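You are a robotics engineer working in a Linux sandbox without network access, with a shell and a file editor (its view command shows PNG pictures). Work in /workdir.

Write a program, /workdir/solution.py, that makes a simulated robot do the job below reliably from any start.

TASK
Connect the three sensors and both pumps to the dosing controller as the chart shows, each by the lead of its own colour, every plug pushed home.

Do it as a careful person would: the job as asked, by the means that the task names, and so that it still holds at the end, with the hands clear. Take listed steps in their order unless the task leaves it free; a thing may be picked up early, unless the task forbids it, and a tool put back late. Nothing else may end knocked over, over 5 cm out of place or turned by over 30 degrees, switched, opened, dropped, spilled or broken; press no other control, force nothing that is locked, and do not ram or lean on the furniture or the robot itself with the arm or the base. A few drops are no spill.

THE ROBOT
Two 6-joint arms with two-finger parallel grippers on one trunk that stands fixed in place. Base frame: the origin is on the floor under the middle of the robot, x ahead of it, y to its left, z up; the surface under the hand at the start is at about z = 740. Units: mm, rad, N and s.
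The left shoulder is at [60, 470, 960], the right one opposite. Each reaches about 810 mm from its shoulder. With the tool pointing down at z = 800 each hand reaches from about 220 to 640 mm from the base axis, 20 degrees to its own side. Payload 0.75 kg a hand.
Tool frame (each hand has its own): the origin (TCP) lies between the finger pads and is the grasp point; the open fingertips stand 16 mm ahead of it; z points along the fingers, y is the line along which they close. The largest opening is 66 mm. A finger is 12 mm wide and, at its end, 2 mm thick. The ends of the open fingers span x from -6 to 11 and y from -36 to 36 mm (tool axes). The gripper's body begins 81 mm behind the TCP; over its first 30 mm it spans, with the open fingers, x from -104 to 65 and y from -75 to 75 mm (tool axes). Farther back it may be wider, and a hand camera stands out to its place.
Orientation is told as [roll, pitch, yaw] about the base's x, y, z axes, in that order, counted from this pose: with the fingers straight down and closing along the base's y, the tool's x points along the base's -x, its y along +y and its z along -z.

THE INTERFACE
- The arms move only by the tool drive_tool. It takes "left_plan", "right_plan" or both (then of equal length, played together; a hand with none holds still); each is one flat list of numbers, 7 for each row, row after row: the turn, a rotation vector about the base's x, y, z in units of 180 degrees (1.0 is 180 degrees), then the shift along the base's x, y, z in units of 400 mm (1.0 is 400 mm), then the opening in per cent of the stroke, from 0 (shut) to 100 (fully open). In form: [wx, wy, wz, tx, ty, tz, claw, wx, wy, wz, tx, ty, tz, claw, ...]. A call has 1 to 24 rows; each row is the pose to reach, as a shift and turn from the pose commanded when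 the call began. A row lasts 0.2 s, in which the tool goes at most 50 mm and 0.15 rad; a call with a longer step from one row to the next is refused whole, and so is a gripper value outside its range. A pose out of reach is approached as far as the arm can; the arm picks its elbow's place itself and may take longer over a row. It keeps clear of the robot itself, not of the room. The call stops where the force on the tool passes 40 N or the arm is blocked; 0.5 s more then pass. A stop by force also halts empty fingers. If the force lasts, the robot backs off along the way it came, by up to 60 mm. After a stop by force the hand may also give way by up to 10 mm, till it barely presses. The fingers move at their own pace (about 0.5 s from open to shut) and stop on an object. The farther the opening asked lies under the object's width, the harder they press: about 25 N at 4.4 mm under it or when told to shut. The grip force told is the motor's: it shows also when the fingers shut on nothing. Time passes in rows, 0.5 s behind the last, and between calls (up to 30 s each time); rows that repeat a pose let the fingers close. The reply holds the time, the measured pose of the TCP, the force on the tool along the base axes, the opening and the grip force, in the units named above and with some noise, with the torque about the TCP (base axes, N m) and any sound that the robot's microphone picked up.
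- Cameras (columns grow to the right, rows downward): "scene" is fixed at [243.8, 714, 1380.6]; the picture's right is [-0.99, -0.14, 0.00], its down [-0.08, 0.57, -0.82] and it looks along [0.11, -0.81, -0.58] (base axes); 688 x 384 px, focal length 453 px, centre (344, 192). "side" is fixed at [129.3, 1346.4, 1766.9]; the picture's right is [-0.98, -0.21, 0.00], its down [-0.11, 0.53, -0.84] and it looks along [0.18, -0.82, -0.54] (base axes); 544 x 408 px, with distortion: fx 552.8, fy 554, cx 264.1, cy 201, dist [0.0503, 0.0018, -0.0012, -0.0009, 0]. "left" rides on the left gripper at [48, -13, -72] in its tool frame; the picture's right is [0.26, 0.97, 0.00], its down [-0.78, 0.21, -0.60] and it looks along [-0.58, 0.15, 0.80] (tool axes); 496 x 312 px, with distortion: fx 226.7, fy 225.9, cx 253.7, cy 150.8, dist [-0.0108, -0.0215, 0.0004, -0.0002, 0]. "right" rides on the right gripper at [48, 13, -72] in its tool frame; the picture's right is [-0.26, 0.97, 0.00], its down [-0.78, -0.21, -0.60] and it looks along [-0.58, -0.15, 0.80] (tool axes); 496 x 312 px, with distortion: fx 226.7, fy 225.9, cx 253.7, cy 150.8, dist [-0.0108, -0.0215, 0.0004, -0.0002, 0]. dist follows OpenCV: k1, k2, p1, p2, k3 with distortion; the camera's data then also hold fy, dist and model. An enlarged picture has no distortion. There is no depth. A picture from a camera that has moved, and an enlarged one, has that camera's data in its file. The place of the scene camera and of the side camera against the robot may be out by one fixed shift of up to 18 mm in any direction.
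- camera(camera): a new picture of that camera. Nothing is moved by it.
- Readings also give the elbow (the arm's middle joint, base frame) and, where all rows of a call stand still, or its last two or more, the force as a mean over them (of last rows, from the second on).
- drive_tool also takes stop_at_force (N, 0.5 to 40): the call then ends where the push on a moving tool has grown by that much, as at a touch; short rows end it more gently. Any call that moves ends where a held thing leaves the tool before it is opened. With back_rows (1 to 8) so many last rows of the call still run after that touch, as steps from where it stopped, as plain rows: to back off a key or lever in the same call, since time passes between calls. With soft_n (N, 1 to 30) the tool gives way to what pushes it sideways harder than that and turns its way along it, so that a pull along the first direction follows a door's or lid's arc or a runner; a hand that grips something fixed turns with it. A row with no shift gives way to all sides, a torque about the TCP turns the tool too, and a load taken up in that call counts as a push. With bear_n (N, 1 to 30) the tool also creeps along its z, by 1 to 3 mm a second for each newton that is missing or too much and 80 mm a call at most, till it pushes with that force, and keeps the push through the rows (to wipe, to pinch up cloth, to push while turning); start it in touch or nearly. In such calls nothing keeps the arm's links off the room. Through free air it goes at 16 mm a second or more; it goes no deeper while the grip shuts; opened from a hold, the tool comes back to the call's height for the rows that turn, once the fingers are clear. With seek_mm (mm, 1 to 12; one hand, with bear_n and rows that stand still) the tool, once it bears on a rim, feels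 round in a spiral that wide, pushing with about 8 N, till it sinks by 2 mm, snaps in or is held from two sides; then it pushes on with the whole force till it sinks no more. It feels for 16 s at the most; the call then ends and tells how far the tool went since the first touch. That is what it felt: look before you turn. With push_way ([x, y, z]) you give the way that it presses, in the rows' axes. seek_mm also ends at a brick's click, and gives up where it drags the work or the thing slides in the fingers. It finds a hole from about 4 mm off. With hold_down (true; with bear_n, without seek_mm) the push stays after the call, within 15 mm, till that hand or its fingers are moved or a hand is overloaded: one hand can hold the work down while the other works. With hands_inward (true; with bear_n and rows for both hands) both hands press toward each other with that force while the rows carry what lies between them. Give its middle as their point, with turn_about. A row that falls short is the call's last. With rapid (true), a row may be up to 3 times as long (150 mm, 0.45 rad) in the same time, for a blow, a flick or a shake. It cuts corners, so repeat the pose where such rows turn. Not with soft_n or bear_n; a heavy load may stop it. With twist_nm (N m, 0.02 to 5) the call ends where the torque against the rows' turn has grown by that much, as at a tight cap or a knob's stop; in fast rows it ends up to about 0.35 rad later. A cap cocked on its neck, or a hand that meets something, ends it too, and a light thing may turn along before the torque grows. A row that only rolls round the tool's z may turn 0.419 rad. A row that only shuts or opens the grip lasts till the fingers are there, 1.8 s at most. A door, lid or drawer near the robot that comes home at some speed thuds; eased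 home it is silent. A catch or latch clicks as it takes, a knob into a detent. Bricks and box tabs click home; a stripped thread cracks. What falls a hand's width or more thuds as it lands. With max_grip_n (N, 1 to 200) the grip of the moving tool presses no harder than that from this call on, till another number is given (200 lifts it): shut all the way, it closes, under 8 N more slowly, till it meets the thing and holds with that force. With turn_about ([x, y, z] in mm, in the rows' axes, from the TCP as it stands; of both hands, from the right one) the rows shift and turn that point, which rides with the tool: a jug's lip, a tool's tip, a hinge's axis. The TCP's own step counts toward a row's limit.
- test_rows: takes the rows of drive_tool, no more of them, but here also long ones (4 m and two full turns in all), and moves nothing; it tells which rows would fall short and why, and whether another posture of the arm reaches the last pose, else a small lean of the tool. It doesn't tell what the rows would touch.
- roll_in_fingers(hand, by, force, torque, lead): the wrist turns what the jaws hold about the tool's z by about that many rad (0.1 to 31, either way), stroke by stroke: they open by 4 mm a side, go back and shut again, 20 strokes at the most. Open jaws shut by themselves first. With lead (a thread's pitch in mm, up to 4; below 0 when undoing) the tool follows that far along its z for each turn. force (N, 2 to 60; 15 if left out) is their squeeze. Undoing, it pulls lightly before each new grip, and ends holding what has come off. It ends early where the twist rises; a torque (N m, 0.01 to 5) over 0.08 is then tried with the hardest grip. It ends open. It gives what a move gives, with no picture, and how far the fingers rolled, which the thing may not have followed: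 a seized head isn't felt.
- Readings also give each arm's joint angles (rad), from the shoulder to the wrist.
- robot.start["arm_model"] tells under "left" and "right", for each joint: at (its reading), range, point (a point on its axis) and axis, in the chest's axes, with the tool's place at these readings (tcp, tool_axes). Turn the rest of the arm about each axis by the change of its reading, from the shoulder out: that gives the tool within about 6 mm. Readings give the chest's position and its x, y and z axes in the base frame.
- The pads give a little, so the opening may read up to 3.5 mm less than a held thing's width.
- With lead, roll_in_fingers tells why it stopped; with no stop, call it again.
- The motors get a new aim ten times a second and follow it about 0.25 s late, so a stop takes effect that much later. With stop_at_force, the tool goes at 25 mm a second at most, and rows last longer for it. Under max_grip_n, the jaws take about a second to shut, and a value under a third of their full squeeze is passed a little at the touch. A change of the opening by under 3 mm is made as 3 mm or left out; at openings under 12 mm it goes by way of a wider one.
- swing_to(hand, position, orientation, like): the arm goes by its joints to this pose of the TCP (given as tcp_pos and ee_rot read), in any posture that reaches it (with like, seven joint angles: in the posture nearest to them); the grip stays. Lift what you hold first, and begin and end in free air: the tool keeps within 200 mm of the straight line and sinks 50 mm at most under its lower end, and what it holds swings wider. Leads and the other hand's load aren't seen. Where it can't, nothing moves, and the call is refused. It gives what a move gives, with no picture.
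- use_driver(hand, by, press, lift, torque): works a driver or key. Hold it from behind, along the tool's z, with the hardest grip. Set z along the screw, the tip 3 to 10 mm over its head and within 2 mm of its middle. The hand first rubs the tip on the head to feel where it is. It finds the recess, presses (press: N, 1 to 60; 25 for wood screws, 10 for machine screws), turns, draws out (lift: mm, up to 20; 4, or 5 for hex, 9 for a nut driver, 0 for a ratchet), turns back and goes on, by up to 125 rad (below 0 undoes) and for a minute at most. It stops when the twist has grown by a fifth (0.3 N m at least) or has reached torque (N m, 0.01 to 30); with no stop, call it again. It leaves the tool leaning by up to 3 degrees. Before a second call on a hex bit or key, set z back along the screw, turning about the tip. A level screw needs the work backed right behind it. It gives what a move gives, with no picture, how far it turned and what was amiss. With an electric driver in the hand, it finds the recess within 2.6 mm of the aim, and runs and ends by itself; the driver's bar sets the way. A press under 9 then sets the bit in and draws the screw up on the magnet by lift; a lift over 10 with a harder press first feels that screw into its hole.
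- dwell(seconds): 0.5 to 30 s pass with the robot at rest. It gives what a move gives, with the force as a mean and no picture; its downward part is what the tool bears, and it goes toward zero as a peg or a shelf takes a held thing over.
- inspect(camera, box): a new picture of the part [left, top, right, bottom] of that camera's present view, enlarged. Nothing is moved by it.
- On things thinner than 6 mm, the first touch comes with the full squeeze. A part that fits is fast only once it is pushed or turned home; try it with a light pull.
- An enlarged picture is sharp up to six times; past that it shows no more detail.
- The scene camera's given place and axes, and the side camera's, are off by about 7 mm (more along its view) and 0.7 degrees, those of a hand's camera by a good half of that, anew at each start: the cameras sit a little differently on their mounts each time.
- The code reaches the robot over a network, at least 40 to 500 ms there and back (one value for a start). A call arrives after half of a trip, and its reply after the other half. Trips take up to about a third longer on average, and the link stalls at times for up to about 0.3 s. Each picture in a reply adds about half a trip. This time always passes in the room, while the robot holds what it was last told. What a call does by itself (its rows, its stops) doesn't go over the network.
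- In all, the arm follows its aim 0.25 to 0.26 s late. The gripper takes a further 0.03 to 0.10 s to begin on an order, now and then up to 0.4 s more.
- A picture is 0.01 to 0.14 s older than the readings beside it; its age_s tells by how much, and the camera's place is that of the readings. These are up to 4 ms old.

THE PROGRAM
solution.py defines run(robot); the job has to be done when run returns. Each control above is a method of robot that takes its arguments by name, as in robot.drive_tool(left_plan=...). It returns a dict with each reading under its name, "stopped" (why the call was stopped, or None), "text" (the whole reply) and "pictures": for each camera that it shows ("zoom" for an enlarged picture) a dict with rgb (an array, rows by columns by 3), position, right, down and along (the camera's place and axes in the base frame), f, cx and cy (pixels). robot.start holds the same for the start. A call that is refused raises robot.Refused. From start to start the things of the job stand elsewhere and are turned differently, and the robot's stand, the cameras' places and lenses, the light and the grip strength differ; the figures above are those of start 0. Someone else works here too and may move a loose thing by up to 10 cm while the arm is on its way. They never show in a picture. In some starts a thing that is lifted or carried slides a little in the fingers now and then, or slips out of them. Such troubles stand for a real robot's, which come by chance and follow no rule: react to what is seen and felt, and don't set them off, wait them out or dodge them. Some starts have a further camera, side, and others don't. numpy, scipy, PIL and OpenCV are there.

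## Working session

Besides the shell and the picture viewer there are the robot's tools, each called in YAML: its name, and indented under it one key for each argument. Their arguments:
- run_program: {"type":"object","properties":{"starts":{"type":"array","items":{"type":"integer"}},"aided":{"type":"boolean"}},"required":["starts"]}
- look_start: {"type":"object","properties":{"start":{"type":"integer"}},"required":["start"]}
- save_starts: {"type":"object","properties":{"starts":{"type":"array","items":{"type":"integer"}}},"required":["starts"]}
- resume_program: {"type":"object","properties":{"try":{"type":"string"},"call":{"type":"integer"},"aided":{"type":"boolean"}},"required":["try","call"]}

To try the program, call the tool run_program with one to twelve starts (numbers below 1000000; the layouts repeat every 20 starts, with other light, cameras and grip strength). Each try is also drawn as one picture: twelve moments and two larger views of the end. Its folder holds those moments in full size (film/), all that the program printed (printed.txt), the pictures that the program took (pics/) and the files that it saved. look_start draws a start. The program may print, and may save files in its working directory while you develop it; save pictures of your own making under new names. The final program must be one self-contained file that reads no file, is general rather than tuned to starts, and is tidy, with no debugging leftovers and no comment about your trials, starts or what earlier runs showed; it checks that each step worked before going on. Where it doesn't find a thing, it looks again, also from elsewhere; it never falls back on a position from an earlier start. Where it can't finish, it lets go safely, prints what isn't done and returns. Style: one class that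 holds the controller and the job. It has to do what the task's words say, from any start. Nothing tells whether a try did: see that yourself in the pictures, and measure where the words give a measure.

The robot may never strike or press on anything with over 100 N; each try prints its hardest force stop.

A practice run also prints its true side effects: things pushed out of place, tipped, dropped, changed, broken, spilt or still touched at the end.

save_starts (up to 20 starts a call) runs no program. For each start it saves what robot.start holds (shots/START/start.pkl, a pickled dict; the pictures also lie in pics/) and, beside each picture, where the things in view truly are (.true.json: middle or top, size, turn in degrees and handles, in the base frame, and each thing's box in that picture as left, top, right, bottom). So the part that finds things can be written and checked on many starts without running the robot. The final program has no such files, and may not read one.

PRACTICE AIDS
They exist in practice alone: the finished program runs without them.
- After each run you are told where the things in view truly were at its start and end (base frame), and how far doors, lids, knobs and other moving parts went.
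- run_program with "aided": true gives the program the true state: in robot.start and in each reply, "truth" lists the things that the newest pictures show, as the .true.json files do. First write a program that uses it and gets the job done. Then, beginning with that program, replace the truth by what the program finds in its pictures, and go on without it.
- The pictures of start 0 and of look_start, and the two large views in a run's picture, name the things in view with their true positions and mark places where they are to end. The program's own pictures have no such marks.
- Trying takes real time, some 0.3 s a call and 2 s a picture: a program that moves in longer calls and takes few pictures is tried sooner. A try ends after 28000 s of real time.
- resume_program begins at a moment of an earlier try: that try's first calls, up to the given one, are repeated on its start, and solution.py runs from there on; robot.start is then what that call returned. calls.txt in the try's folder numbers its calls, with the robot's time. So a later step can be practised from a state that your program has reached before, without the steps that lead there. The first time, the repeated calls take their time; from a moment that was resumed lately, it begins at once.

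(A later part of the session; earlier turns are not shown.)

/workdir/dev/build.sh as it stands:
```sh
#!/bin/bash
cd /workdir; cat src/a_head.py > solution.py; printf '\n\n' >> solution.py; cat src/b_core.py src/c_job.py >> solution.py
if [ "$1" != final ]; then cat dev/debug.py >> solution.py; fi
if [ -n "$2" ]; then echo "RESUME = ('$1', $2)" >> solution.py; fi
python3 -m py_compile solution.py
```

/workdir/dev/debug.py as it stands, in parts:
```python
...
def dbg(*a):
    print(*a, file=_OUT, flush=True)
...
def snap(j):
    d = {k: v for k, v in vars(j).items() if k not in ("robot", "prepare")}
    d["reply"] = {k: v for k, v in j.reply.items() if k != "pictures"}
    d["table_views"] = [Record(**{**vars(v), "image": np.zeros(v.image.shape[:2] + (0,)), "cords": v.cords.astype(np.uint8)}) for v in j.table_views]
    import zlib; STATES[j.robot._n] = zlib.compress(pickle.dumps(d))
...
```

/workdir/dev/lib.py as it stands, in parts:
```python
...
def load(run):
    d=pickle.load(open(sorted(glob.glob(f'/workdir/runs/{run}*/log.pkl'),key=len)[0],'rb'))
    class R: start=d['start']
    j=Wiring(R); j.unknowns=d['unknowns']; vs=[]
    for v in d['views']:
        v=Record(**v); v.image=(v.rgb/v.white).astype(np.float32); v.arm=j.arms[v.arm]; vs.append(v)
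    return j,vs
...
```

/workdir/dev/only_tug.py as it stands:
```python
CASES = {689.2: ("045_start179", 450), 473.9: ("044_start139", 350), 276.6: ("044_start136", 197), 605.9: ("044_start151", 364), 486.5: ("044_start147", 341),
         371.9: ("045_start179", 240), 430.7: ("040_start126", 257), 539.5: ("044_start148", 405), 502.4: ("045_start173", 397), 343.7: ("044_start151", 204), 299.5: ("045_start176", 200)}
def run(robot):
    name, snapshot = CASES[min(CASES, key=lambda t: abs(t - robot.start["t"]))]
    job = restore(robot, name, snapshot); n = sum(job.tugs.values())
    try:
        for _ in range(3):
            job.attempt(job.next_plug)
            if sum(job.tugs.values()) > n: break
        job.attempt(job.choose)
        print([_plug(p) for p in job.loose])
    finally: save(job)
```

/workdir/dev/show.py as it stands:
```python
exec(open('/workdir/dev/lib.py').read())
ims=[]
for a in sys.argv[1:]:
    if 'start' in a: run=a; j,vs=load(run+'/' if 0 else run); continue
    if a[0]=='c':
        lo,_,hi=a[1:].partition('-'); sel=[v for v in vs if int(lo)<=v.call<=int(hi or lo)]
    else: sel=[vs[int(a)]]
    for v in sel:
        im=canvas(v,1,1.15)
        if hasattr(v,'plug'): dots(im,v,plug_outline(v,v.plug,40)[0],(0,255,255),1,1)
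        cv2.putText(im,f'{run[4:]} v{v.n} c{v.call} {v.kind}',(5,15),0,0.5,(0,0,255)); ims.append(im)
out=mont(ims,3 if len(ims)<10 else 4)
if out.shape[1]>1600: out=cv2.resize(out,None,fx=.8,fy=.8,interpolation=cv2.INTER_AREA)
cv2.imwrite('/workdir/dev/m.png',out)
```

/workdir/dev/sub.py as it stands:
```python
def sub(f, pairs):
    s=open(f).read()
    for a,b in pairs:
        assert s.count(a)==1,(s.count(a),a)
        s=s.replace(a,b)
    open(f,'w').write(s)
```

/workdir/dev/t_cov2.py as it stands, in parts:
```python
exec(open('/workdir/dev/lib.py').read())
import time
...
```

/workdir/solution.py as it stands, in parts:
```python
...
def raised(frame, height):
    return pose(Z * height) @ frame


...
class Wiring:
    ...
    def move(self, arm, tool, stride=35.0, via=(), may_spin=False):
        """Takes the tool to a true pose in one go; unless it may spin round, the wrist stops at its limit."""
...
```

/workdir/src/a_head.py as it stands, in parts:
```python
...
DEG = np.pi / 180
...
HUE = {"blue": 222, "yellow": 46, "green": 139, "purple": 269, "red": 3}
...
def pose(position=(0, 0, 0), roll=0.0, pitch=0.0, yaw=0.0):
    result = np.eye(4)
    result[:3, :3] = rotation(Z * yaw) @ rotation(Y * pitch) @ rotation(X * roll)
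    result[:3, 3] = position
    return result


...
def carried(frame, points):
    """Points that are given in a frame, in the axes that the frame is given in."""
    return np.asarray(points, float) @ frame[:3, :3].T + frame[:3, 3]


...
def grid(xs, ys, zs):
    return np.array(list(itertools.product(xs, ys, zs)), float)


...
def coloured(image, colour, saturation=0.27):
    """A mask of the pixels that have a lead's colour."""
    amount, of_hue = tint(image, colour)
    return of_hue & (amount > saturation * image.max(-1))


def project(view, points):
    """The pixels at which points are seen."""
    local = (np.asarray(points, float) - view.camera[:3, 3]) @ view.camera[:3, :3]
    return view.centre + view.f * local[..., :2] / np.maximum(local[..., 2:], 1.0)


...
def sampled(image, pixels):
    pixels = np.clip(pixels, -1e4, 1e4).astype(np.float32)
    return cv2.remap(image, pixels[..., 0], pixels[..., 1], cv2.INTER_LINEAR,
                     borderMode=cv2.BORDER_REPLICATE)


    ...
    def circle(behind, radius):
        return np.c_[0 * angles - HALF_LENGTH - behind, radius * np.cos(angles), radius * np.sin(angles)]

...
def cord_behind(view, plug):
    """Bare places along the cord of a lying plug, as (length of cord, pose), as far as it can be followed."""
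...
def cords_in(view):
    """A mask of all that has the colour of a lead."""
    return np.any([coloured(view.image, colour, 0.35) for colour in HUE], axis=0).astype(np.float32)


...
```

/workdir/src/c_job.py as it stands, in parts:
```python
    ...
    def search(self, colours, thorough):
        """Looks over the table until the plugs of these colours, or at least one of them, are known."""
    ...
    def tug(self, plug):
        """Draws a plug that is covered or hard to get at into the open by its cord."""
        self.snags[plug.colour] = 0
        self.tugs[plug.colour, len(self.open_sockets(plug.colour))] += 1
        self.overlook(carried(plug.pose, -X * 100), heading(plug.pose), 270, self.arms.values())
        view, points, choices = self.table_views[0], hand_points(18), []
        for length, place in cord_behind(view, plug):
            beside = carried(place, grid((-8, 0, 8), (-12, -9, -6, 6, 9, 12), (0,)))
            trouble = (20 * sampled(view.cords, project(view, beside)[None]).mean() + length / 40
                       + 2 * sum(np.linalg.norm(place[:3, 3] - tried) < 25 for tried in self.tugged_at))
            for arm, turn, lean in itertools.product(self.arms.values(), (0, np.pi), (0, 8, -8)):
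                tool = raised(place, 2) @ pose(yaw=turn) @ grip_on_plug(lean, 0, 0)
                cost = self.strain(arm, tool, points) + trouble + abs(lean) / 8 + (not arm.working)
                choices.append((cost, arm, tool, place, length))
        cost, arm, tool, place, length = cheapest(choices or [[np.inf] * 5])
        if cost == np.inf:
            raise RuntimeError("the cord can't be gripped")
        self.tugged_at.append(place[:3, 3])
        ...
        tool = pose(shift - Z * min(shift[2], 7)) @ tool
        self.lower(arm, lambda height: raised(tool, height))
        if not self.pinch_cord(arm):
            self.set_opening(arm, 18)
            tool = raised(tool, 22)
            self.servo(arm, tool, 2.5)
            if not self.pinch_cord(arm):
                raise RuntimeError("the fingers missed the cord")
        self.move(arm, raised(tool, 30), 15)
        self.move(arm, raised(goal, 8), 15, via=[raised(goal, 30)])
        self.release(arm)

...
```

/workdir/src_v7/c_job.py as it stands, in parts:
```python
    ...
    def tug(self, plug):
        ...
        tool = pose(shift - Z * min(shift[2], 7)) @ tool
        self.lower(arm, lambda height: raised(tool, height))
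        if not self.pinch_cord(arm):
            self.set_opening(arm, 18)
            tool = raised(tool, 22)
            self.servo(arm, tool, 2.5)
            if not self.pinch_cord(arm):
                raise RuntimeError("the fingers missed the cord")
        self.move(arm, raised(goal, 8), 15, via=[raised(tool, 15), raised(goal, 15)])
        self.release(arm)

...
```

View /workdir/dev/m.png

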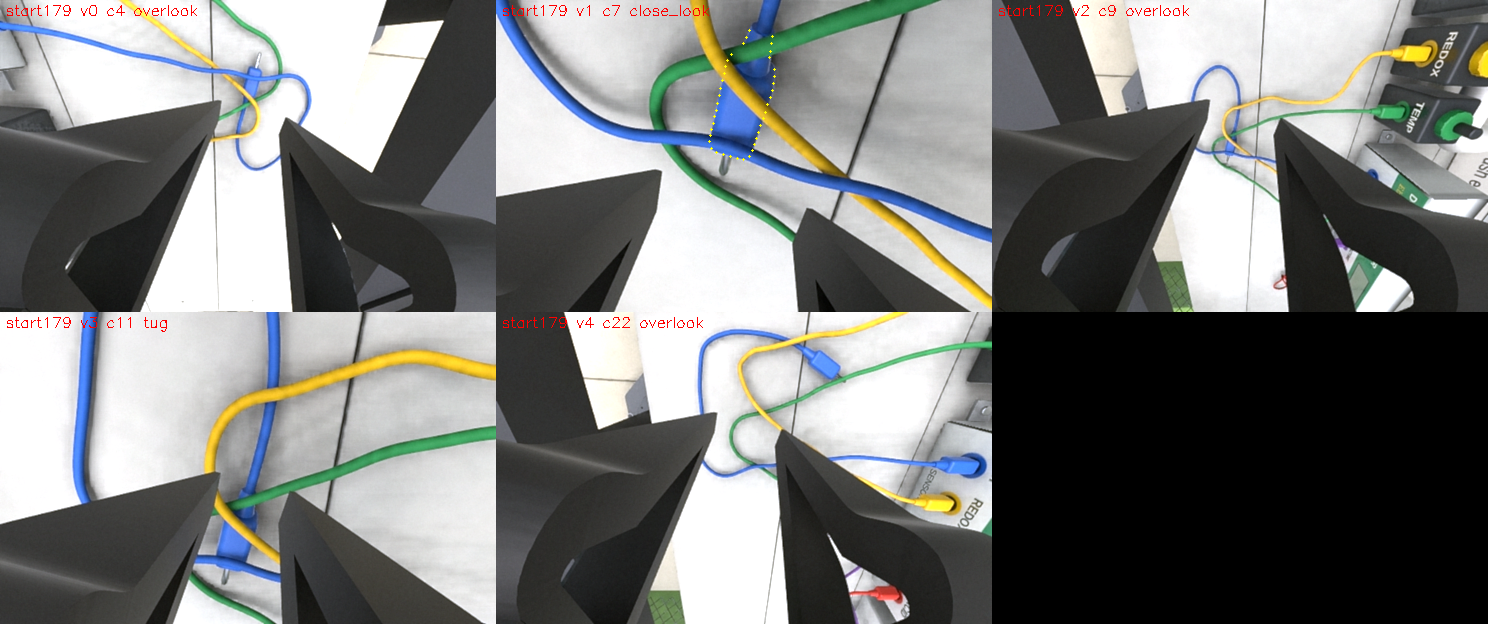

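```bash
cd /workdir; cat dev/lib.py | cut -c1-200; cat > dev/t_tugplace.py <<'E'
exec(open('/workdir/dev/lib.py').read())
import glob,re
tiles=[]
for f in sorted(glob.glob('runs/04[045]_start*/dbg.txt')+glob.glob('runs/03[78]_start*/dbg.txt')):
    L=open(f).read().split('\n'); run_=f.split('/')[1]; loaded=None
    for i,l in enumerate(L):
        if l.startswith('  tug '):
            if not loaded: loaded=load(run_)
            j,vs=loaded
            n=int(re.search(r'v(\d+)',L[i-1]).group(1)); v=vs[n]
            t=next(x for x in L[i::-1] if x.startswith(' TUG')); m=re.search(r'(\w\w)\((-?\d+),(-?\d+),(\d+) h(-?\d+)',t)
            col=next(c for c in HUE if c.startswith(m.group(1)))
            plug=Record(colour=col,pose=pose([float(m.group(k)) for k in (2,3,4)],yaw=float(m.group(5))*DEG))
            cords=cords_in(v); others=cords*~coloured(v.image,col,0.2)
            img=np.clip(v.image*200,0,255).astype(np.uint8).copy(); res=[]
            for length,place in cord_behind(v,plug):
                beside=carried(place,grid((-8,0,8),(-12,-9,-6,6,9,12),(0,)))
                old=20*sampled(cords,project(v,beside)[None]).mean()+length/40
                around=carried(place,grid(range(-24,13,3),range(-21,22,3),(0,)))
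                res.append((old,old+20*sampled(others,project(v,around)[None]).mean(),length,place))
            if not res: continue
            a=min(res,key=lambda r:r[0]); b=min(res,key=lambda r:r[1])
            print(run_,l.split()[-1],a[2],b[2])
            c=project(v,(a[3][:3,3]+b[3][:3,3])/2)
            M=np.array([[2,0,130-2*c[0]],[0,2,130-2*c[1]]],float); img=cv2.warpAffine(img,M,(260,260))
            for r,k,rad in((a,(255,0,255),7),(b,(0,0,0),10)): cv2.circle(img,tuple((M@np.r_[project(v,r[3][:3,3]),1]).astype(int)),rad,k,1)
            cv2.putText(img,run_,(2,12),0,0.4,(255,0,0)); tiles.append(img)
while len(tiles)%6: tiles.append(tiles[0]*0)
cv2.imwrite('dev/m.png',np.vstack([np.hstack(tiles[i:i+6]) for i in range(0,len(tiles),6)])[...,::-1])
E
python3 dev/t_tugplace.py | tr '\n' ';'
```

```text
import pickle, sys, glob, numpy as np, cv2
sys.path.insert(0,'/workdir/dev')
from montage import mont
exec(open('/workdir/src/a_head.py').read()+open('/workdir/src/b_core.py').read()+open('/workdir/src/c_job.py').read())
np.set_printoptions(suppress=True, precision=2, linewidth=200)
def load(run):
    d=pickle.load(open(sorted(glob.glob(f'/workdir/runs/{run}*/log.pkl'),key=len)[0],'rb'))
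    class R: start=d['start']
    j=Wiring(R); j.unknowns=d['unknowns']; vs=[]
    for v in d['views']:
        v=Record(**v); v.image=(v.rgb/v.white).astype(np.float32); v.arm=j.arms[v.arm]; vs.append(v)
    return j,vs
def canvas(v,k=2,gain=1.0):
    im=np.clip(v.image*200*gain,0,255).astype(np.uint8)[...,::-1]
    return cv2.resize(im,None,fx=k,fy=k,interpolation=cv2.INTER_CUBIC)
def dots(im,v,pts,col=(0,0,255),k=2,r=1):
    for p in np.atleast_2d(project(v,pts)):
        cv2.circle(im,(int(round((p[0]+.5)*k-.5)),int(round((p[1]+.5)*k-.5))),r,col,-1)
037_start104 120 40 40;037_start107 72 72 72;037_start107 104 72 72;038_start113 120 40 40;038_start118 72 72 72;038_start118 88 56 56;038_start118 120 56 56;040_start126 56 56 56;040_start127 72 72 72;040_start127 104 72 72;040_start133 104 40 40;044_start136 40 40 40;044_start139 56 56 56;044_start147 72 72 72;044_start148 104 40 40;044_start151 152 152 152;044_start151 40 40 40;045_start173 104 40 40;045_start176 40 40 40;045_start179 72 72 72;045_start179 40 40 88;
```

View /workdir/dev/m.png

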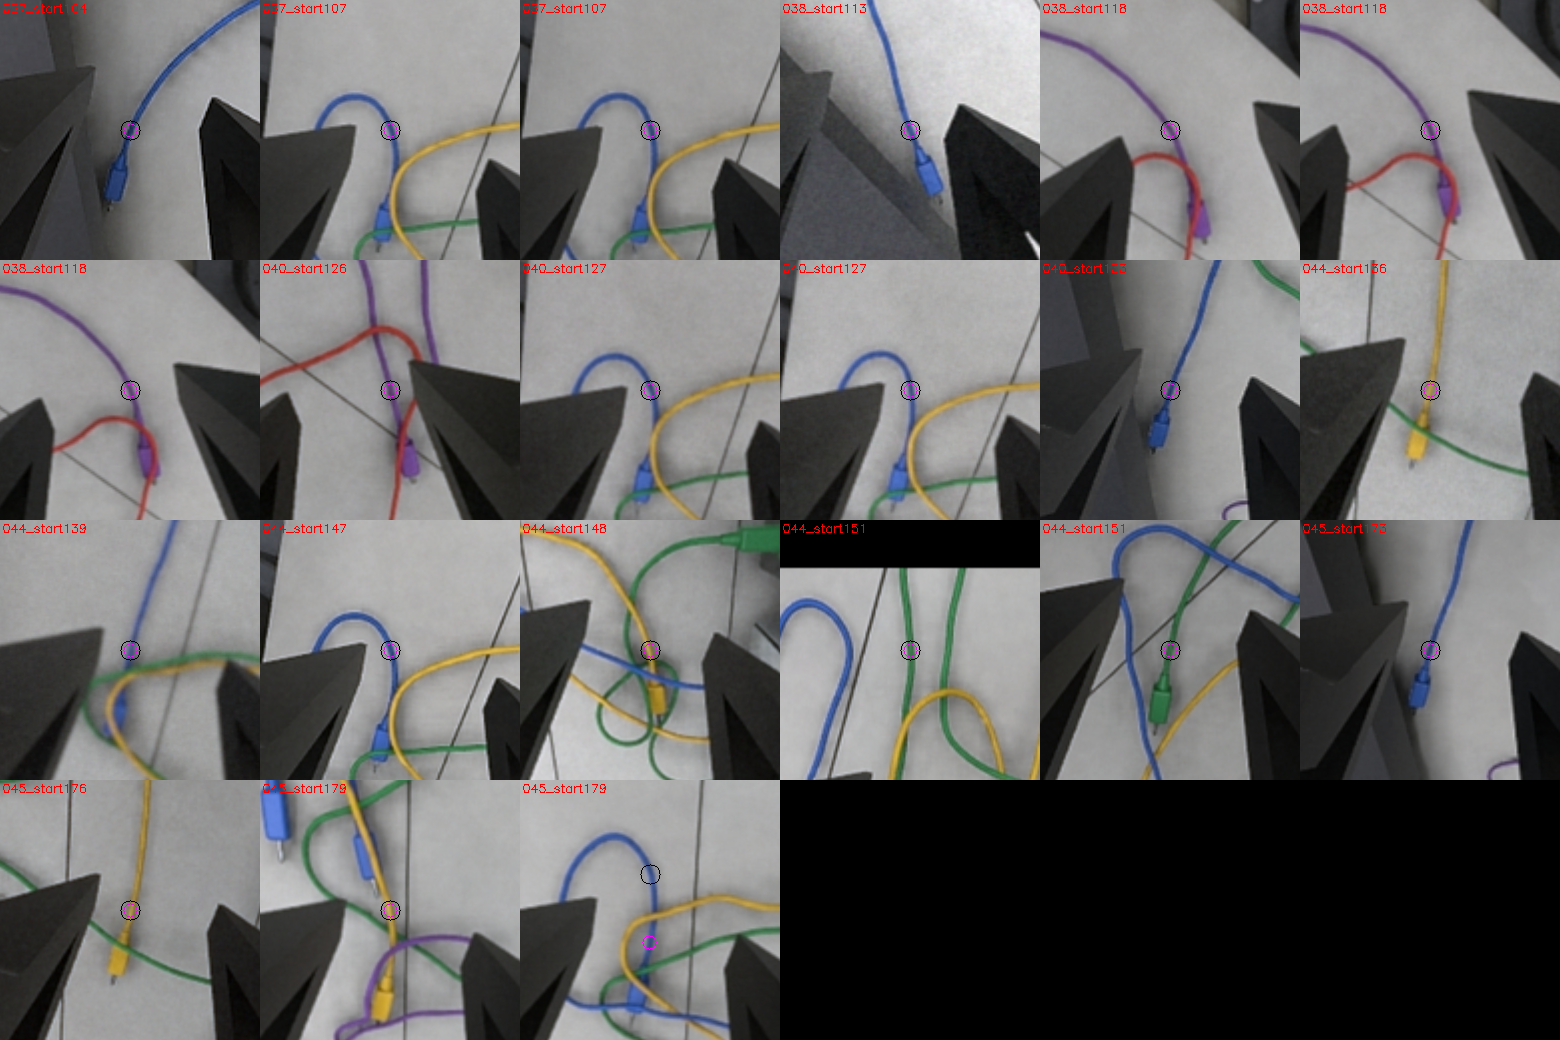

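```bash
cd /workdir; python3 - <<'E'
exec(open('dev/sub.py').read())
sub('src/c_job.py',[('''        self.move(arm, raised(tool, 30), 15)
        self.move(arm, raised(goal, 8), 15, via=[raised(goal, 30)])
''','''        self.move(arm, raised(goal, 8), 15, via=[raised(tool, 15), raised(goal, 15)])
'''),
('''        for length, place in cord_behind(view, plug):
            beside = carried(place, grid((-8, 0, 8), (-12, -9, -6, 6, 9, 12), (0,)))
            trouble = (20 * sampled(view.cords, project(view, beside)[None]).mean() + length / 40
''','''        other_leads = view.cords * ~coloured(view.image, plug.colour, 0.2)
        for length, place in cord_behind(view, plug):
            beside = project(view, carried(place, grid((-8, 0, 8), (-12, -9, -6, 6, 9, 12), (0,))))
            around = project(view, carried(place, grid(range(-24, 13, 3), range(-21, 22, 3), (0,))))
            trouble = (20 * sampled(view.cords, beside[None]).mean()
                       + 20 * sampled(other_leads, around[None]).mean() + length / 40
''')])
E
sed -i 's/np.zeros(v.image.shape\[:2\] + (0,))/np.zeros(v.image.shape[:2] + (0,))/' dev/debug.py; dev/build.sh dev; cat dev/only_tug.py >> solution.py
```

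```text
(no output)
```

resume_program:
  try: "045_start179"
  call: 448

```text
start 179: the program ran to its end; ended at 727 s after 21 calls; force stops 1, the hardest at 40 N; side effects: none; picture: runs/050_start179/film.png
truly, at the start (base frame, mm): blue lead middle [304.0, 308.0, 743.0]; blue plug middle [282.0, 170.0, 747.0], turned -117.0 degrees; blue plug middle [322.0, 169.0, 747.0], turned -88.0 degrees; yellow lead middle [405.0, 217.0, 743.0]; yellow plug middle [355.0, 96.0, 747.0], turned -82.0 degrees; yellow plug middle [389.0, 76.0, 747.0], turned 74.0 degrees; green lead middle [458.0, 312.0, 743.0]; green plug middle [438.0, 173.0, 747.0], turned -102.0 degrees; green plug middle [478.0, 174.0, 747.0], turned -83.0 degrees; purple lead middle [416.0, -8.0, 743.0]; purple plug middle [459.0, 96.0, 747.0], turned 25.0 degrees; purple plug middle [499.0, 98.0, 747.0], turned 17.0 degrees; red lead middle [497.0, -107.0, 743.0]; red plug middle [460.0, 25.0, 747.0], turned 168.0 degrees; red plug middle [500.0, 30.0, 747.0], turned -134.0 degrees
truly, at the end (base frame, mm): blue lead middle [327.0, 228.0, 754.0]; blue plug middle [518.0, 150.0, 785.0], turned -91.0 degrees; blue plug middle [316.0, 244.0, 747.0], turned -14.0 degrees; yellow lead middle [403.0, 209.0, 766.0]; yellow plug middle [518.0, 105.0, 785.0], turned -66.0 degrees; yellow plug middle [518.0, 312.0, 785.0], turned 118.0 degrees; green lead middle [389.0, 156.0, 761.0]; green plug middle [518.0, 60.0, 785.0], turned 92.0 degrees; green plug middle [518.0, 249.0, 785.0], turned 111.0 degrees; purple lead middle [475.0, -72.0, 773.0]; purple plug middle [516.0, -160.0, 785.0], turned 90.0 degrees; purple plug middle [516.0, 0.0, 785.0], turned -89.0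 degrees; red lead middle [454.0, -176.0, 763.0]; red plug middle [516.0, -50.0, 785.0], turned 90.0 degrees; red plug middle [515.0, -254.0, 786.0], turned -142.0 degrees
['bl(316,245,747 h-73 q0.53 c0.2*)']
```

```bash
cd /workdir; cut -c1-150 runs/050_start179/dbg.txt | sed -n 9,24p; python3 dev/show.py 050_start179 c9-999; python3 - <<'E'
import cv2
im=cv2.imread('/workdir/dev/m.png'); print(im.shape)
E
```

```text
  table v2 bl(324,176,746 h-102 q0.59 c0.9C*)
  tug left [332.6 263.3 755. ] to [272.6 323.3 755. ] length 88
    move left c10 t710.9 to [332.6 263.3 810. ] err [-3.8  0.1  1.2] [-0.5  0.5  0.1] F [1.8, -4.2, 5.6] 
  cord shift v3 [0. 0. 0.]
    move left c12 t712.4 to [332.6 263.3 785. ] err [-0.9  0.6 -0. ] [-0.2  0.  -0.1] F [0.6, -1.3, 3.7] 
    move left c13 t713.5 to [332.6 263.3 771. ] err [-1.   0.8 -0.2] [ 0.2  0.2 -0.3] F [-3.1, 2.8, 5.3] 
    move left c14 t714.8 to [332.6 263.3 762. ] err [-1.  -0.9 -0.8] [-0.3  0.2  0.4] F [-2.2, 2.0, 4.1] 
    move left c15 t716.1 to [332.6 263.3 755. ] err [-0.  -0.7  1.1] [-0.2 -0.1  0.3] F [-3.3, 3.1, 9.4] 
  !! c16 t717.1 ['stopped in row 1 (left hand): the force on the tool passed its limit at 40 N (the readings are from after the stop); the commanded p
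  jaws 1.4 -> 3.4 7.4
    move left c18 t721.2 to [272.6 323.3 763. ] err [ 1.6 -2.9 -0.5] [-0.2 -0.3  0.3] F [4.2, -1.7, 5.7] via
  jaws 30 -> 30.4 0.2
    move left c20 t724.9 to [280.1 320.8 817.2] err [-0.2  1.8  0.5] [ 0.3 -0.2 -0.7] F [-2.5, 0.3, -9.1] via
    move left c21 t727.0 to [317.7 178.8 882.9] err [ 2.8  3.1 -8.4] [ 1.4 -0.2  0.3] F [-6.8, 11.5, -1.4] 
  table v4 bl(316,245,747 h-73 q0.53 c0.2*)
PLAN c22 t727.0 bld left bl(316,245,747 h-73 q0.53 c0.2*) lean -8 tilt 22 cost 0.7
(312, 1488, 3)
```

View /workdir/dev/m.png

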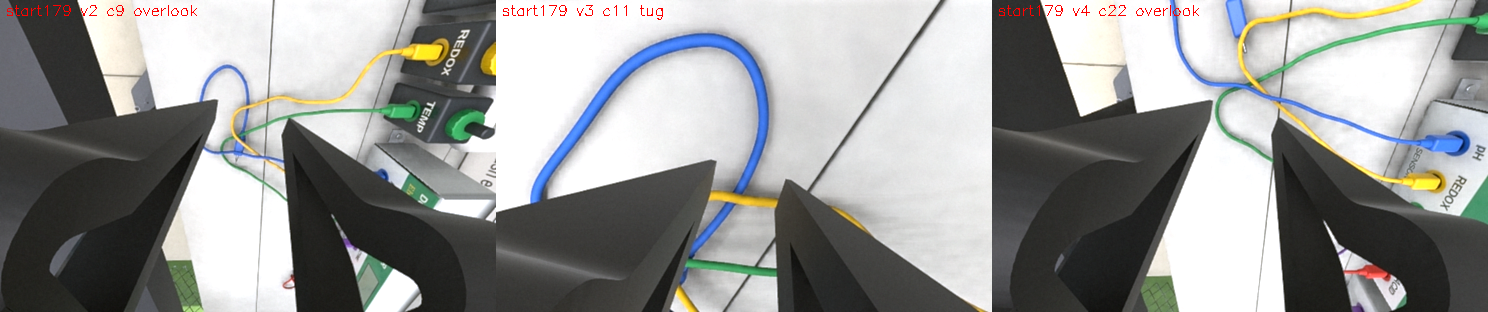

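```bash
cd /workdir; cp -r src src_v8; dev/build.sh final; grep -n -i -E "debug|dbg|pickle|open\(|truth|trial|aided" solution.py; awk 'length>112' solution.py | wc -l; tail -22 solution.py; md5sum solution.py
```

```text
0
                   and steps < MOST_STEPS and self.jolts < MOST_JOLTS):
                steps += 1
                self.attempt(self.next_plug)
            doubtful = self.check_all()
            if not doubtful or self.jolts >= MOST_JOLTS:
                break
        return doubtful

    def run(self):
        ready = any(self.attempt(self.prepare, first) for first in (1, -1, 1, -1))
        left = self.work() if ready else list(SOCKETS)
        for arm in self.arms.values():
            self.attempt(self.park, arm)
        for colour, end in left:
            where = DEVICE[colour] if end == "device" else end
            print(f"not done: the {colour} lead is not home in the {where}")
        if not left:
            print("all ten plugs are home")


def run(robot):
    Wiring(robot).run()
9eb8ae242164b416dc7abbb7fd41eba6  solution.py
```

run_program:
  starts: [5000,5001,5002,5003,5004,5005,5006,5007,5008,5009,5010,5011]

```text
start 5000: the program ran to its end; ended at 492 s after 379 calls; force stops 0; side effects: none; picture: runs/051_start5000/film.png
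truly, at the start (base frame, mm): blue lead middle [322.0, 122.0, 744.0]; blue plug middle [255.0, -3.0, 747.0], turned 136.0 degrees; blue plug middle [294.0, -11.0, 747.0], turned -164.0 degrees; yellow lead middle [344.0, 140.0, 745.0]; yellow plug middle [347.0, 0.0, 747.0], turned -61.0 degrees; yellow plug middle [385.0, 8.0, 747.0], turned -67.0 degrees; green lead middle [400.0, 179.0, 745.0]; green plug middle [438.0, 44.0, 747.0], turned 14.0 degrees; green plug middle [477.0, 61.0, 747.0], turned 26.0 degrees; purple lead middle [377.0, -227.0, 743.0]; purple plug middle [314.0, -103.0, 747.0], turned 117.0 degrees; purple plug middle [353.0, -94.0, 747.0], turned -50.0 degrees; red lead middle [438.0, -288.0, 744.0]; red plug middle [439.0, -151.0, 747.0], turned -129.0 degrees; red plug middle [478.0, -156.0, 747.0], turned 177.0 degrees
truly, at the end (base frame, mm): blue lead middle [424.0, 189.0, 780.0]; blue plug middle [518.0, 100.0, 785.0], turned -96.0 degrees; blue plug middle [518.0, 325.0, 785.0], turned -90.0 degrees; yellow lead middle [422.0, 173.0, 777.0]; yellow plug middle [518.0, 56.0, 785.0], turned 88.0 degrees; yellow plug middle [518.0, 262.0, 785.0], turned 96.0 degrees; green lead middle [418.0, 150.0, 765.0]; green plug middle [518.0, 10.0, 785.0], turned 90.0 degrees; green plug middle [518.0, 199.0, 785.0], turned -114.0 degrees; purple lead middle [387.0, -132.0, 763.0]; purple plug middle [516.0, -50.0, 786.0], turned 100.0 degrees; purple plug middle [516.0, -210.0, 786.0], turned -177.0 degrees; red lead middle [394.0, -208.0, 761.0]; red plug middle [516.0, -100.0, 785.0], turned -172.0 degrees; red plug middle [516.0, -305.0, 785.0], turned 100.0 degrees
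all ten plugs are home

start 5001: the program ran to its end; ended at 691 s after 455 calls; force stops 2, the hardest at 40 N; side effects: none; picture: runs/051_start5001/film.png
truly, at the start (base frame, mm): blue lead middle [354.0, 343.0, 743.0]; blue plug middle [305.0, 212.0, 747.0], turned -129.0 degrees; blue plug middle [344.0, 204.0, 747.0], turned -100.0 degrees; yellow lead middle [459.0, 349.0, 743.0]; yellow plug middle [392.0, 227.0, 747.0], turned -96.0 degrees; yellow plug middle [429.0, 213.0, 747.0], turned -82.0 degrees; green lead middle [561.0, 267.0, 779.0]; green plug middle [499.0, 163.0, 747.0], turned 172.0 degrees; green plug middle [532.0, 140.0, 747.0], turned 122.0 degrees; purple lead middle [350.0, -136.0, 744.0]; purple plug middle [368.0, -1.0, 747.0], turned 17.0 degrees; purple plug middle [407.0, -10.0, 747.0], turned -120.0 degrees; red lead middle [396.0, -31.0, 743.0]; red plug middle [420.0, 105.0, 747.0], turned 69.0 degrees; red plug middle [457.0, 90.0, 747.0], turned -105.0 degrees
truly, at the end (base frame, mm): blue lead middle [444.0, 313.0, 762.0]; blue plug middle [568.0, 200.0, 785.0], turned -30.0 degrees; blue plug middle [568.0, 425.0, 785.0], turned -102.0 degrees; yellow lead middle [444.0, 257.0, 760.0]; yellow plug middle [568.0, 155.0, 785.0], turned 94.0 degrees; yellow plug middle [568.0, 362.0, 785.0], turned -93.0 degrees; green lead middle [451.0, 232.0, 762.0]; green plug middle [568.0, 110.0, 785.0], turned 91.0 degrees; green plug middle [568.0, 299.0, 785.0], turned -115.0 degrees; purple lead middle [441.0, -53.0, 759.0]; purple plug middle [566.0, 50.0, 785.0], turned -90.0 degrees; purple plug middle [566.0, -110.0, 785.0], turned 89.0 degrees; red lead middle [475.0, -111.0, 767.0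]; red plug middle [565.0, 0.0, 784.0], turned -82.0 degrees; red plug middle [565.0, -205.0, 786.0], turned -175.0 degrees
all ten plugs are home

start 5002: the program ran to its end; ended at 538 s after 383 calls; force stops 0; side effects: none; picture: runs/051_start5002/film.png
truly, at the start (base frame, mm): blue lead middle [314.0, 190.0, 743.0]; blue plug middle [257.0, 62.0, 747.0], turned -131.0 degrees; blue plug middle [296.0, 52.0, 747.0], turned 142.0 degrees; yellow lead middle [397.0, 246.0, 743.0]; yellow plug middle [357.0, 115.0, 747.0], turned -92.0 degrees; yellow plug middle [393.0, 104.0, 747.0], turned 88.0 degrees; green lead middle [434.0, 147.0, 743.0]; green plug middle [420.0, 6.0, 747.0], turned -141.0 degrees; green plug middle [459.0, 16.0, 747.0], turned -115.0 degrees; purple lead middle [391.0, -184.0, 743.0]; purple plug middle [302.0, -81.0, 747.0], turned 0.0 degrees; purple plug middle [335.0, -59.0, 747.0], turned 9.0 degrees; red lead middle [506.0, -173.0, 780.0]; red plug middle [444.0, -68.0, 747.0], turned 20.0 degrees; red plug middle [481.0, -51.0, 747.0], turned 23.0 degrees
truly, at the end (base frame, mm): blue lead middle [409.0, 206.0, 780.0]; blue plug middle [518.0, 100.0, 785.0], turned -78.0 degrees; blue plug middle [518.0, 325.0, 785.0], turned -70.0 degrees; yellow lead middle [426.0, 200.0, 775.0]; yellow plug middle [518.0, 55.0, 785.0], turned 90.0 degrees; yellow plug middle [518.0, 262.0, 785.0], turned -80.0 degrees; green lead middle [416.0, 149.0, 761.0]; green plug middle [518.0, 10.0, 785.0], turned 90.0 degrees; green plug middle [518.0, 199.0, 785.0], turned -105.0 degrees; purple lead middle [391.0, -129.0, 765.0]; purple plug middle [516.0, -50.0, 786.0], turned 102.0 degrees; purple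 plug middle [516.0, -210.0, 785.0], turned -150.0 degrees; red lead middle [448.0, -240.0, 768.0]; red plug middle [516.0, -100.0, 786.0], turned -90.0 degrees; red plug middle [515.0, -304.0, 786.0], turned -116.0 degrees
all ten plugs are home

start 5003: the program ran to its end; ended at 648 s after 390 calls; force stops 1, the hardest at 40 N; side effects: none; picture: runs/051_start5003/film.png
truly, at the start (base frame, mm): blue lead middle [390.0, 69.0, 748.0]; blue plug middle [295.0, -31.0, 747.0], turned 53.0 degrees; blue plug middle [328.0, -54.0, 747.0], turned 42.0 degrees; yellow lead middle [306.0, 219.0, 743.0]; yellow plug middle [335.0, 83.0, 747.0], turned -52.0 degrees; yellow plug middle [372.0, 96.0, 747.0], turned -163.0 degrees; green lead middle [454.0, 158.0, 743.0]; green plug middle [452.0, 19.0, 747.0], turned 104.0 degrees; green plug middle [492.0, 24.0, 747.0], turned -78.0 degrees; purple lead middle [321.0, -290.0, 743.0]; purple plug middle [294.0, -156.0, 747.0], turned -29.0 degrees; purple plug middle [334.0, -154.0, 747.0], turned -21.0 degrees; red lead middle [390.0, -191.0, 743.0]; red plug middle [426.0, -56.0, 747.0], turned 67.0 degrees; red plug middle [458.0, -80.0, 747.0], turned 24.0 degrees
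truly, at the end (base frame, mm): blue lead middle [440.0, 168.0, 775.0]; blue plug middle [518.0, 50.0, 785.0], turned 89.0 degrees; blue plug middle [518.0, 275.0, 785.0], turned -33.0 degrees; yellow lead middle [391.0, 111.0, 764.0]; yellow plug middle [518.0, 5.0, 785.0], turned 88.0 degrees; yellow plug middle [518.0, 212.0, 785.0], turned 94.0 degrees; green lead middle [404.0, 95.0, 766.0]; green plug middle [518.0, -40.0, 785.0], turned 90.0 degrees; green plug middle [518.0, 149.0, 785.0], turned 145.0 degrees; purple lead middle [387.0, -181.0, 761.0]; purple plug middle [516.0, -100.0, 785.0], turned -47.0 degrees; purple plug middle [516.0, -260.0, 785.0], turned -94.0 degrees; red lead middle [395.0, -271.0, 761.0]; red plug middle [516.0, -150.0, 785.0], turned -130.0 degrees; red plug middle [516.0, -355.0, 785.0], turned -96.0 degrees
all ten plugs are home

start 5004: the program ran to its end; ended at 552 s after 417 calls; force stops 0; side effects: none; picture: runs/051_start5004/film.png
truly, at the start (base frame, mm): blue lead middle [313.0, 72.0, 745.0]; blue plug middle [207.0, -18.0, 747.0], turned 52.0 degrees; blue plug middle [239.0, -42.0, 747.0], turned 40.0 degrees; yellow lead middle [255.0, 273.0, 743.0]; yellow plug middle [304.0, 143.0, 747.0], turned -63.0 degrees; yellow plug middle [339.0, 162.0, 747.0], turned -64.0 degrees; green lead middle [440.0, 132.0, 743.0]; green plug middle [380.0, 17.0, 747.0], turned -113.0 degrees; green plug middle [411.0, -7.0, 747.0], turned 83.0 degrees; purple lead middle [389.0, -282.0, 743.0]; purple plug middle [381.0, -145.0, 747.0], turned -16.0 degrees; purple plug middle [421.0, -149.0, 747.0], turned 23.0 degrees; red lead middle [379.0, -216.0, 743.0]; red plug middle [355.0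, -83.0, 747.0], turned -175.0 degrees; red plug middle [394.0, -79.0, 747.0], turned 178.0 degrees
truly, at the end (base frame, mm): blue lead middle [400.0, 201.0, 771.0]; blue plug middle [468.0, 100.0, 785.0], turned -90.0 degrees; blue plug middle [468.0, 325.0, 785.0], turned 63.0 degrees; yellow lead middle [342.0, 159.0, 760.0]; yellow plug middle [468.0, 55.0, 785.0], turned 128.0 degrees; yellow plug middle [468.0, 262.0, 785.0], turned 108.0 degrees; green lead middle [422.0, 138.0, 761.0]; green plug middle [468.0, 10.0, 785.0], turned 90.0 degrees; green plug middle [468.0, 199.0, 785.0], turned -80.0 degrees; purple lead middle [342.0, -156.0, 762.0]; purple plug middle [466.0, -50.0, 785.0], turned 93.0 degrees; purple plug middle [466.0, -210.0, 785.0], turned 69.0 degrees; red lead middle [348.0, -185.0, 765.0]; red plug middle [466.0, -100.0, 785.0], turned -87.0 degrees; red plug middle [466.0, -305.0, 785.0], turned -91.0 degrees
all ten plugs are home

start 5005: the program ran to its end; ended at 549 s after 378 calls; force stops 0; side effects: none; picture: runs/051_start5005/film.png
truly, at the start (base frame, mm): blue lead middle [298.0, 221.0, 743.0]; blue plug middle [276.0, 85.0, 747.0], turned -170.0 degrees; blue plug middle [316.0, 81.0, 747.0], turned 101.0 degrees; yellow lead middle [380.0, 314.0, 743.0]; yellow plug middle [332.0, 184.0, 747.0], turned -88.0 degrees; yellow plug middle [371.0, 175.0, 747.0], turned -73.0 degrees; green lead middle [460.0, 185.0, 743.0]; green plug middle [419.0, 56.0, 747.0], turned -134.0 degrees; green plug middle [457.0, 43.0, 747.0], turned 87.0 degrees; purple lead middle [385.0, -249.0, 743.0]; purple plug middle [339.0, -119.0, 747.0], turned -21.0 degrees; purple plug middle [379.0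, -112.0, 747.0], turned 5.0 degrees; red lead middle [406.0, -141.0, 743.0]; red plug middle [367.0, -8.0, 747.0], turned 120.0 degrees; red plug middle [405.0, -21.0, 747.0], turned 20.0 degrees
truly, at the end (base frame, mm): blue lead middle [393.0, 260.0, 763.0]; blue plug middle [518.0, 150.0, 785.0], turned -45.0 degrees; blue plug middle [518.0, 375.0, 785.0], turned -41.0 degrees; yellow lead middle [392.0, 206.0, 762.0]; yellow plug middle [518.0, 105.0, 785.0], turned -109.0 degrees; yellow plug middle [518.0, 312.0, 785.0], turned -51.0 degrees; green lead middle [451.0, 215.0, 771.0]; green plug middle [518.0, 60.0, 785.0], turned 90.0 degrees; green plug middle [518.0, 250.0, 785.0], turned 97.0 degrees; purple lead middle [387.0, -84.0, 762.0]; purple plug middle [515.0, 0.0, 786.0], turned 97.0 degrees; purple plug middle [516.0, -160.0, 785.0], turned -163.0 degrees; red lead middle [472.0, -192.0, 761.0]; red plug middle [516.0, -50.0, 786.0], turned 95.0 degrees; red plug middle [516.0, -255.0, 785.0], turned -174.0 degrees
all ten plugs are home

start 5006: the program ran to its end; ended at 555 s after 443 calls; force stops 0; side effects: none; picture: runs/051_start5006/film.png
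truly, at the start (base frame, mm): blue lead middle [441.0, 344.0, 743.0]; blue plug middle [412.0, 207.0, 747.0], turned -120.0 degrees; blue plug middle [452.0, 205.0, 747.0], turned -82.0 degrees; yellow lead middle [289.0, 238.0, 743.0]; yellow plug middle [318.0, 101.0, 747.0], turned -55.0 degrees; yellow plug middle [356.0, 115.0, 747.0], turned -40.0 degrees; green lead middle [469.0, 188.0, 743.0]; green plug middle [450.0, 56.0, 747.0], turned -117.0 degrees; green plug middle [489.0, 47.0, 747.0], turned 23.0 degrees; purple lead middle [268.0, -187.0, 743.0]; purple plug middle [335.0, -69.0, 747.0], turned -123.0 degrees; purple plug middle [367.0, -91.0, 747.0], turned 52.0 degrees; red lead middle [313.0, -99.0, 744.0]; red plug middle [362.0, 25.0, 747.0], turned -86.0 degrees; red plug middle [401.0, 11.0, 747.0], turned 61.0 degrees
truly, at the end (base frame, mm): blue lead middle [406.0, 262.0, 761.0]; blue plug middle [518.0, 150.0, 785.0], turned -153.0 degrees; blue plug middle [518.0, 375.0, 785.0], turned -90.0 degrees; yellow lead middle [391.0, 210.0, 763.0]; yellow plug middle [518.0, 105.0, 785.0], turned 135.0 degrees; yellow plug middle [518.0, 312.0, 785.0], turned -64.0 degrees; green lead middle [410.0, 202.0, 762.0]; green plug middle [518.0, 60.0, 785.0], turned 91.0 degrees; green plug middle [518.0, 249.0, 785.0], turned -101.0 degrees; purple lead middle [388.0, -78.0, 762.0]; purple plug middle [516.0, 0.0, 785.0], turned 91.0 degrees; purple plug middle [516.0, -160.0, 785.0], turned -161.0 degrees; red lead middle [391.0, -156.0, 762.0]; red plug middle [516.0, -50.0, 785.0], turned 90.0 degrees; red plug middle [516.0, -255.0, 784.0], turned -45.0 degrees
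all ten plugs are home

start 5007: the program ran to its end; ended at 551 s after 407 calls; force stops 1, the hardest at 40 N; side effects: none; picture: runs/051_start5007/film.png
truly, at the start (base frame, mm): blue lead middle [292.0, 282.0, 743.0]; blue plug middle [254.0, 148.0, 747.0], turned -172.0 degrees; blue plug middle [294.0, 142.0, 747.0], turned 95.0 degrees; yellow lead middle [285.0, 147.0, 747.0]; yellow plug middle [292.0, 9.0, 747.0], turned 123.0 degrees; yellow plug middle [331.0, 17.0, 747.0], turned 96.0 degrees; green lead middle [418.0, 181.0, 743.0]; green plug middle [416.0, 41.0, 747.0], turned -95.0 degrees; green plug middle [456.0, 46.0, 747.0], turned -76.0 degrees; purple lead middle [275.0, -261.0, 743.0]; purple plug middle [316.0, -130.0, 747.0], turned -58.0 degrees; purple plug middle [352.0, -147.0, 747.0], turned -50.0 degrees; red lead middle [367.0, -244.0, 743.0]; red plug middle [420.0, -118.0, 747.0], turned -124.0 degrees; red plug middle [455.0, -139.0, 747.0], turned -131.0 degrees
truly, at the end (base frame, mm): blue lead middle [396.0, 217.0, 763.0]; blue plug middle [518.0, 100.0, 785.0], turned -84.0 degrees; blue plug middle [518.0, 325.0, 785.0], turned -54.0 degrees; yellow lead middle [390.0, 159.0, 764.0]; yellow plug middle [518.0, 55.0, 785.0], turned 90.0 degrees; yellow plug middle [518.0, 262.0, 785.0], turned -97.0 degrees; green lead middle [390.0, 110.0, 761.0]; green plug middle [518.0, 11.0, 785.0], turned 90.0 degrees; green plug middle [518.0, 199.0, 785.0], turned -98.0 degrees; purple lead middle [388.0, -128.0, 763.0]; purple plug middle [516.0, -50.0, 785.0], turned 97.0 degrees; purple plug middle [516.0, -210.0, 785.0], turned -138.0 degrees; red lead middle [391.0, -204.0, 761.0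]; red plug middle [516.0, -100.0, 785.0], turned -76.0 degrees; red plug middle [516.0, -305.0, 785.0], turned -82.0 degrees
all ten plugs are home

start 5008: the program ran to its end; ended at 491 s after 378 calls; force stops 0; side effects: none; picture: runs/051_start5008/film.png
truly, at the start (base frame, mm): blue lead middle [308.0, 136.0, 743.0]; blue plug middle [300.0, 0.0, 747.0], turned 151.0 degrees; blue plug middle [340.0, -2.0, 747.0], turned 141.0 degrees; yellow lead middle [452.0, 219.0, 745.0]; yellow plug middle [346.0, 131.0, 747.0], turned -108.0 degrees; yellow plug middle [377.0, 99.0, 747.0], turned -123.0 degrees; green lead middle [469.0, 186.0, 743.0]; green plug middle [435.0, 46.0, 747.0], turned 13.0 degrees; green plug middle [473.0, 51.0, 747.0], turned -18.0 degrees; purple lead middle [279.0, -216.0, 743.0]; purple plug middle [319.0, -85.0, 747.0], turned -58.0 degrees; purple plug middle [355.0, -102.0, 747.0], turned -49.0 degrees; red lead middle [484.0, -205.0, 743.0]; red plug middle [445.0, -79.0, 747.0], turned 119.0 degrees; red plug middle [483.0, -66.0, 747.0], turned 96.0 degrees
truly, at the end (base frame, mm): blue lead middle [394.0, 207.0, 762.0]; blue plug middle [518.0, 100.0, 785.0], turned 90.0 degrees; blue plug middle [518.0, 325.0, 785.0], turned -83.0 degrees; yellow lead middle [462.0, 196.0, 763.0]; yellow plug middle [518.0, 55.0, 785.0], turned 87.0 degrees; yellow plug middle [518.0, 262.0, 785.0], turned 8.0 degrees; green lead middle [462.0, 160.0, 760.0]; green plug middle [518.0, 10.0, 785.0], turned 90.0 degrees; green plug middle [518.0, 199.0, 785.0], turned 94.0 degrees; purple lead middle [387.0, -131.0, 761.0]; purple plug middle [516.0, -50.0, 785.0], turned 90.0 degrees; purple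 plug middle [516.0, -210.0, 785.0], turned -41.0 degrees; red lead middle [461.0, -225.0, 765.0]; red plug middle [516.0, -100.0, 785.0], turned 90.0 degrees; red plug middle [515.0, -305.0, 785.0], turned -158.0 degrees
all ten plugs are home

start 5009: the program ran to its end; ended at 617 s after 383 calls; force stops 0; side effects: none; picture: runs/051_start5009/film.png
truly, at the start (base frame, mm): blue lead middle [338.0, 195.0, 747.0]; blue plug middle [254.0, 85.0, 747.0], turned 55.0 degrees; blue plug middle [289.0, 66.0, 747.0], turned -107.0 degrees; yellow lead middle [323.0, 278.0, 743.0]; yellow plug middle [346.0, 141.0, 747.0], turned -167.0 degrees; yellow plug middle [383.0, 152.0, 747.0], turned -49.0 degrees; green lead middle [387.0, 148.0, 743.0]; green plug middle [434.0, 15.0, 747.0], turned -161.0 degrees; green plug middle [468.0, 36.0, 747.0], turned -122.0 degrees; purple lead middle [278.0, -158.0, 743.0]; purple plug middle [325.0, -29.0, 747.0], turned -60.0 degrees; purple plug middle [360.0, -48.0, 747.0], turned -52.0 degrees; red lead middle [403.0, -252.0, 743.0]; red plug middle [446.0, -122.0, 747.0], turned -120.0 degrees; red plug middle [482.0, -140.0, 747.0], turned -127.0 degrees
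truly, at the end (base frame, mm): blue lead middle [392.0, 215.0, 765.0]; blue plug middle [518.0, 100.0, 785.0], turned 89.0 degrees; blue plug middle [518.0, 325.0, 785.0], turned -91.0 degrees; yellow lead middle [393.0, 158.0, 759.0]; yellow plug middle [518.0, 55.0, 785.0], turned 95.0 degrees; yellow plug middle [518.0, 262.0, 785.0], turned -75.0 degrees; green lead middle [400.0, 133.0, 760.0]; green plug middle [518.0, 10.0, 785.0], turned 89.0 degrees; green plug middle [518.0, 199.0, 785.0], turned -70.0 degrees; purple lead middle [387.0, -132.0, 763.0]; purple plug middle [516.0, -50.0, 785.0], turned 94.0 degrees; purple plug middle [516.0, -210.0, 785.0], turned 139.0 degrees; red lead middle [391.0, -204.0, 762.0]; red plug middle [516.0, -100.0, 785.0], turned -144.0 degrees; red plug middle [515.0, -305.0, 786.0], turned 176.0 degrees
all ten plugs are home

start 5010: the program ran to its end; ended at 539 s after 393 calls; force stops 0; side effects: none; picture: runs/051_start5010/film.png
truly, at the start (base frame, mm): blue lead middle [303.0, 260.0, 743.0]; blue plug middle [246.0, 132.0, 747.0], turned 100.0 degrees; blue plug middle [279.0, 123.0, 747.0], turned -104.0 degrees; yellow lead middle [318.0, 164.0, 744.0]; yellow plug middle [321.0, 21.0, 747.0], turned 134.0 degrees; yellow plug middle [361.0, 36.0, 747.0], turned -50.0 degrees; green lead middle [491.0, 244.0, 743.0]; green plug middle [434.0, 124.0, 747.0], turned -123.0 degrees; green plug middle [468.0, 104.0, 747.0], turned 84.0 degrees; purple lead middle [270.0, -246.0, 743.0]; purple plug middle [325.0, -120.0, 747.0], turned -61.0 degrees; purple plug middle [359.0, -141.0, 747.0], turned -55.0 degrees; red lead middle [500.0, -148.0, 743.0]; red plug middle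 [450.0, -33.0, 747.0], turned 177.0 degrees; red plug middle [482.0, -10.0, 747.0], turned 103.0 degrees
truly, at the end (base frame, mm): blue lead middle [405.0, 205.0, 763.0]; blue plug middle [518.0, 100.0, 785.0], turned -20.0 degrees; blue plug middle [518.0, 325.0, 785.0], turned -87.0 degrees; yellow lead middle [437.0, 179.0, 769.0]; yellow plug middle [518.0, 55.0, 785.0], turned 90.0 degrees; yellow plug middle [518.0, 262.0, 785.0], turned 76.0 degrees; green lead middle [443.0, 167.0, 764.0]; green plug middle [518.0, 10.0, 785.0], turned 90.0 degrees; green plug middle [518.0, 199.0, 785.0], turned -98.0 degrees; purple lead middle [387.0, -131.0, 761.0]; purple plug middle [516.0, -50.0, 785.0], turned 88.0 degrees; purple plug middle [516.0, -210.0, 785.0], turned -83.0 degrees; red lead middle [469.0, -213.0, 765.0]; red plug middle [516.0, -100.0, 785.0], turned -125.0 degrees; red plug middle [516.0, -305.0, 785.0], turned -111.0 degrees
all ten plugs are home

start 5011: the program ran to its end; ended at 530 s after 407 calls; force stops 1, the hardest at 40 N; side effects: none; picture: runs/051_start5011/film.png
truly, at the start (base frame, mm): blue lead middle [277.0, 37.0, 743.0]; blue plug middle [247.0, -99.0, 747.0], turned -121.0 degrees; blue plug middle [287.0, -102.0, 747.0], turned -92.0 degrees; yellow lead middle [400.0, 38.0, 744.0]; yellow plug middle [337.0, -83.0, 747.0], turned 82.0 degrees; yellow plug middle [375.0, -96.0, 747.0], turned 44.0 degrees; green lead middle [377.0, 130.0, 743.0]; green plug middle [366.0, -9.0, 747.0], turned 95.0 degrees; green plug middle [406.0, -7.0, 747.0], turned -85.0 degrees; purple lead middle [290.0, -321.0, 743.0]; purple plug middle [249.0, -190.0, 747.0], turned -23.0 degrees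; purple plug middle [288.0, -183.0, 747.0], turned -15.0 degrees; red lead middle [429.0, -363.0, 743.0]; red plug middle [400.0, -234.0, 747.0], turned 114.0 degrees; red plug middle [439.0, -224.0, 747.0], turned 92.0 degrees
truly, at the end (base frame, mm): blue lead middle [344.0, 103.0, 761.0]; blue plug middle [468.0, 0.0, 785.0], turned 89.0 degrees; blue plug middle [468.0, 225.0, 785.0], turned 52.0 degrees; yellow lead middle [400.0, 78.0, 767.0]; yellow plug middle [468.0, -45.0, 785.0], turned 90.0 degrees; yellow plug middle [468.0, 162.0, 785.0], turned 6.0 degrees; green lead middle [353.0, 34.0, 765.0]; green plug middle [468.0, -90.0, 785.0], turned 107.0 degrees; green plug middle [468.0, 99.0, 785.0], turned -160.0 degrees; purple lead middle [337.0, -231.0, 762.0]; purple plug middle [466.0, -150.0, 785.0], turned -108.0 degrees; purple plug middle [466.0, -310.0, 785.0], turned -92.0 degrees; red lead middle [420.0, -301.0, 757.0]; red plug middle [466.0, -200.0, 785.0], turned 169.0 degrees; red plug middle [466.0, -405.0, 785.0], turned -90.0 degrees
all ten plugs are home
```

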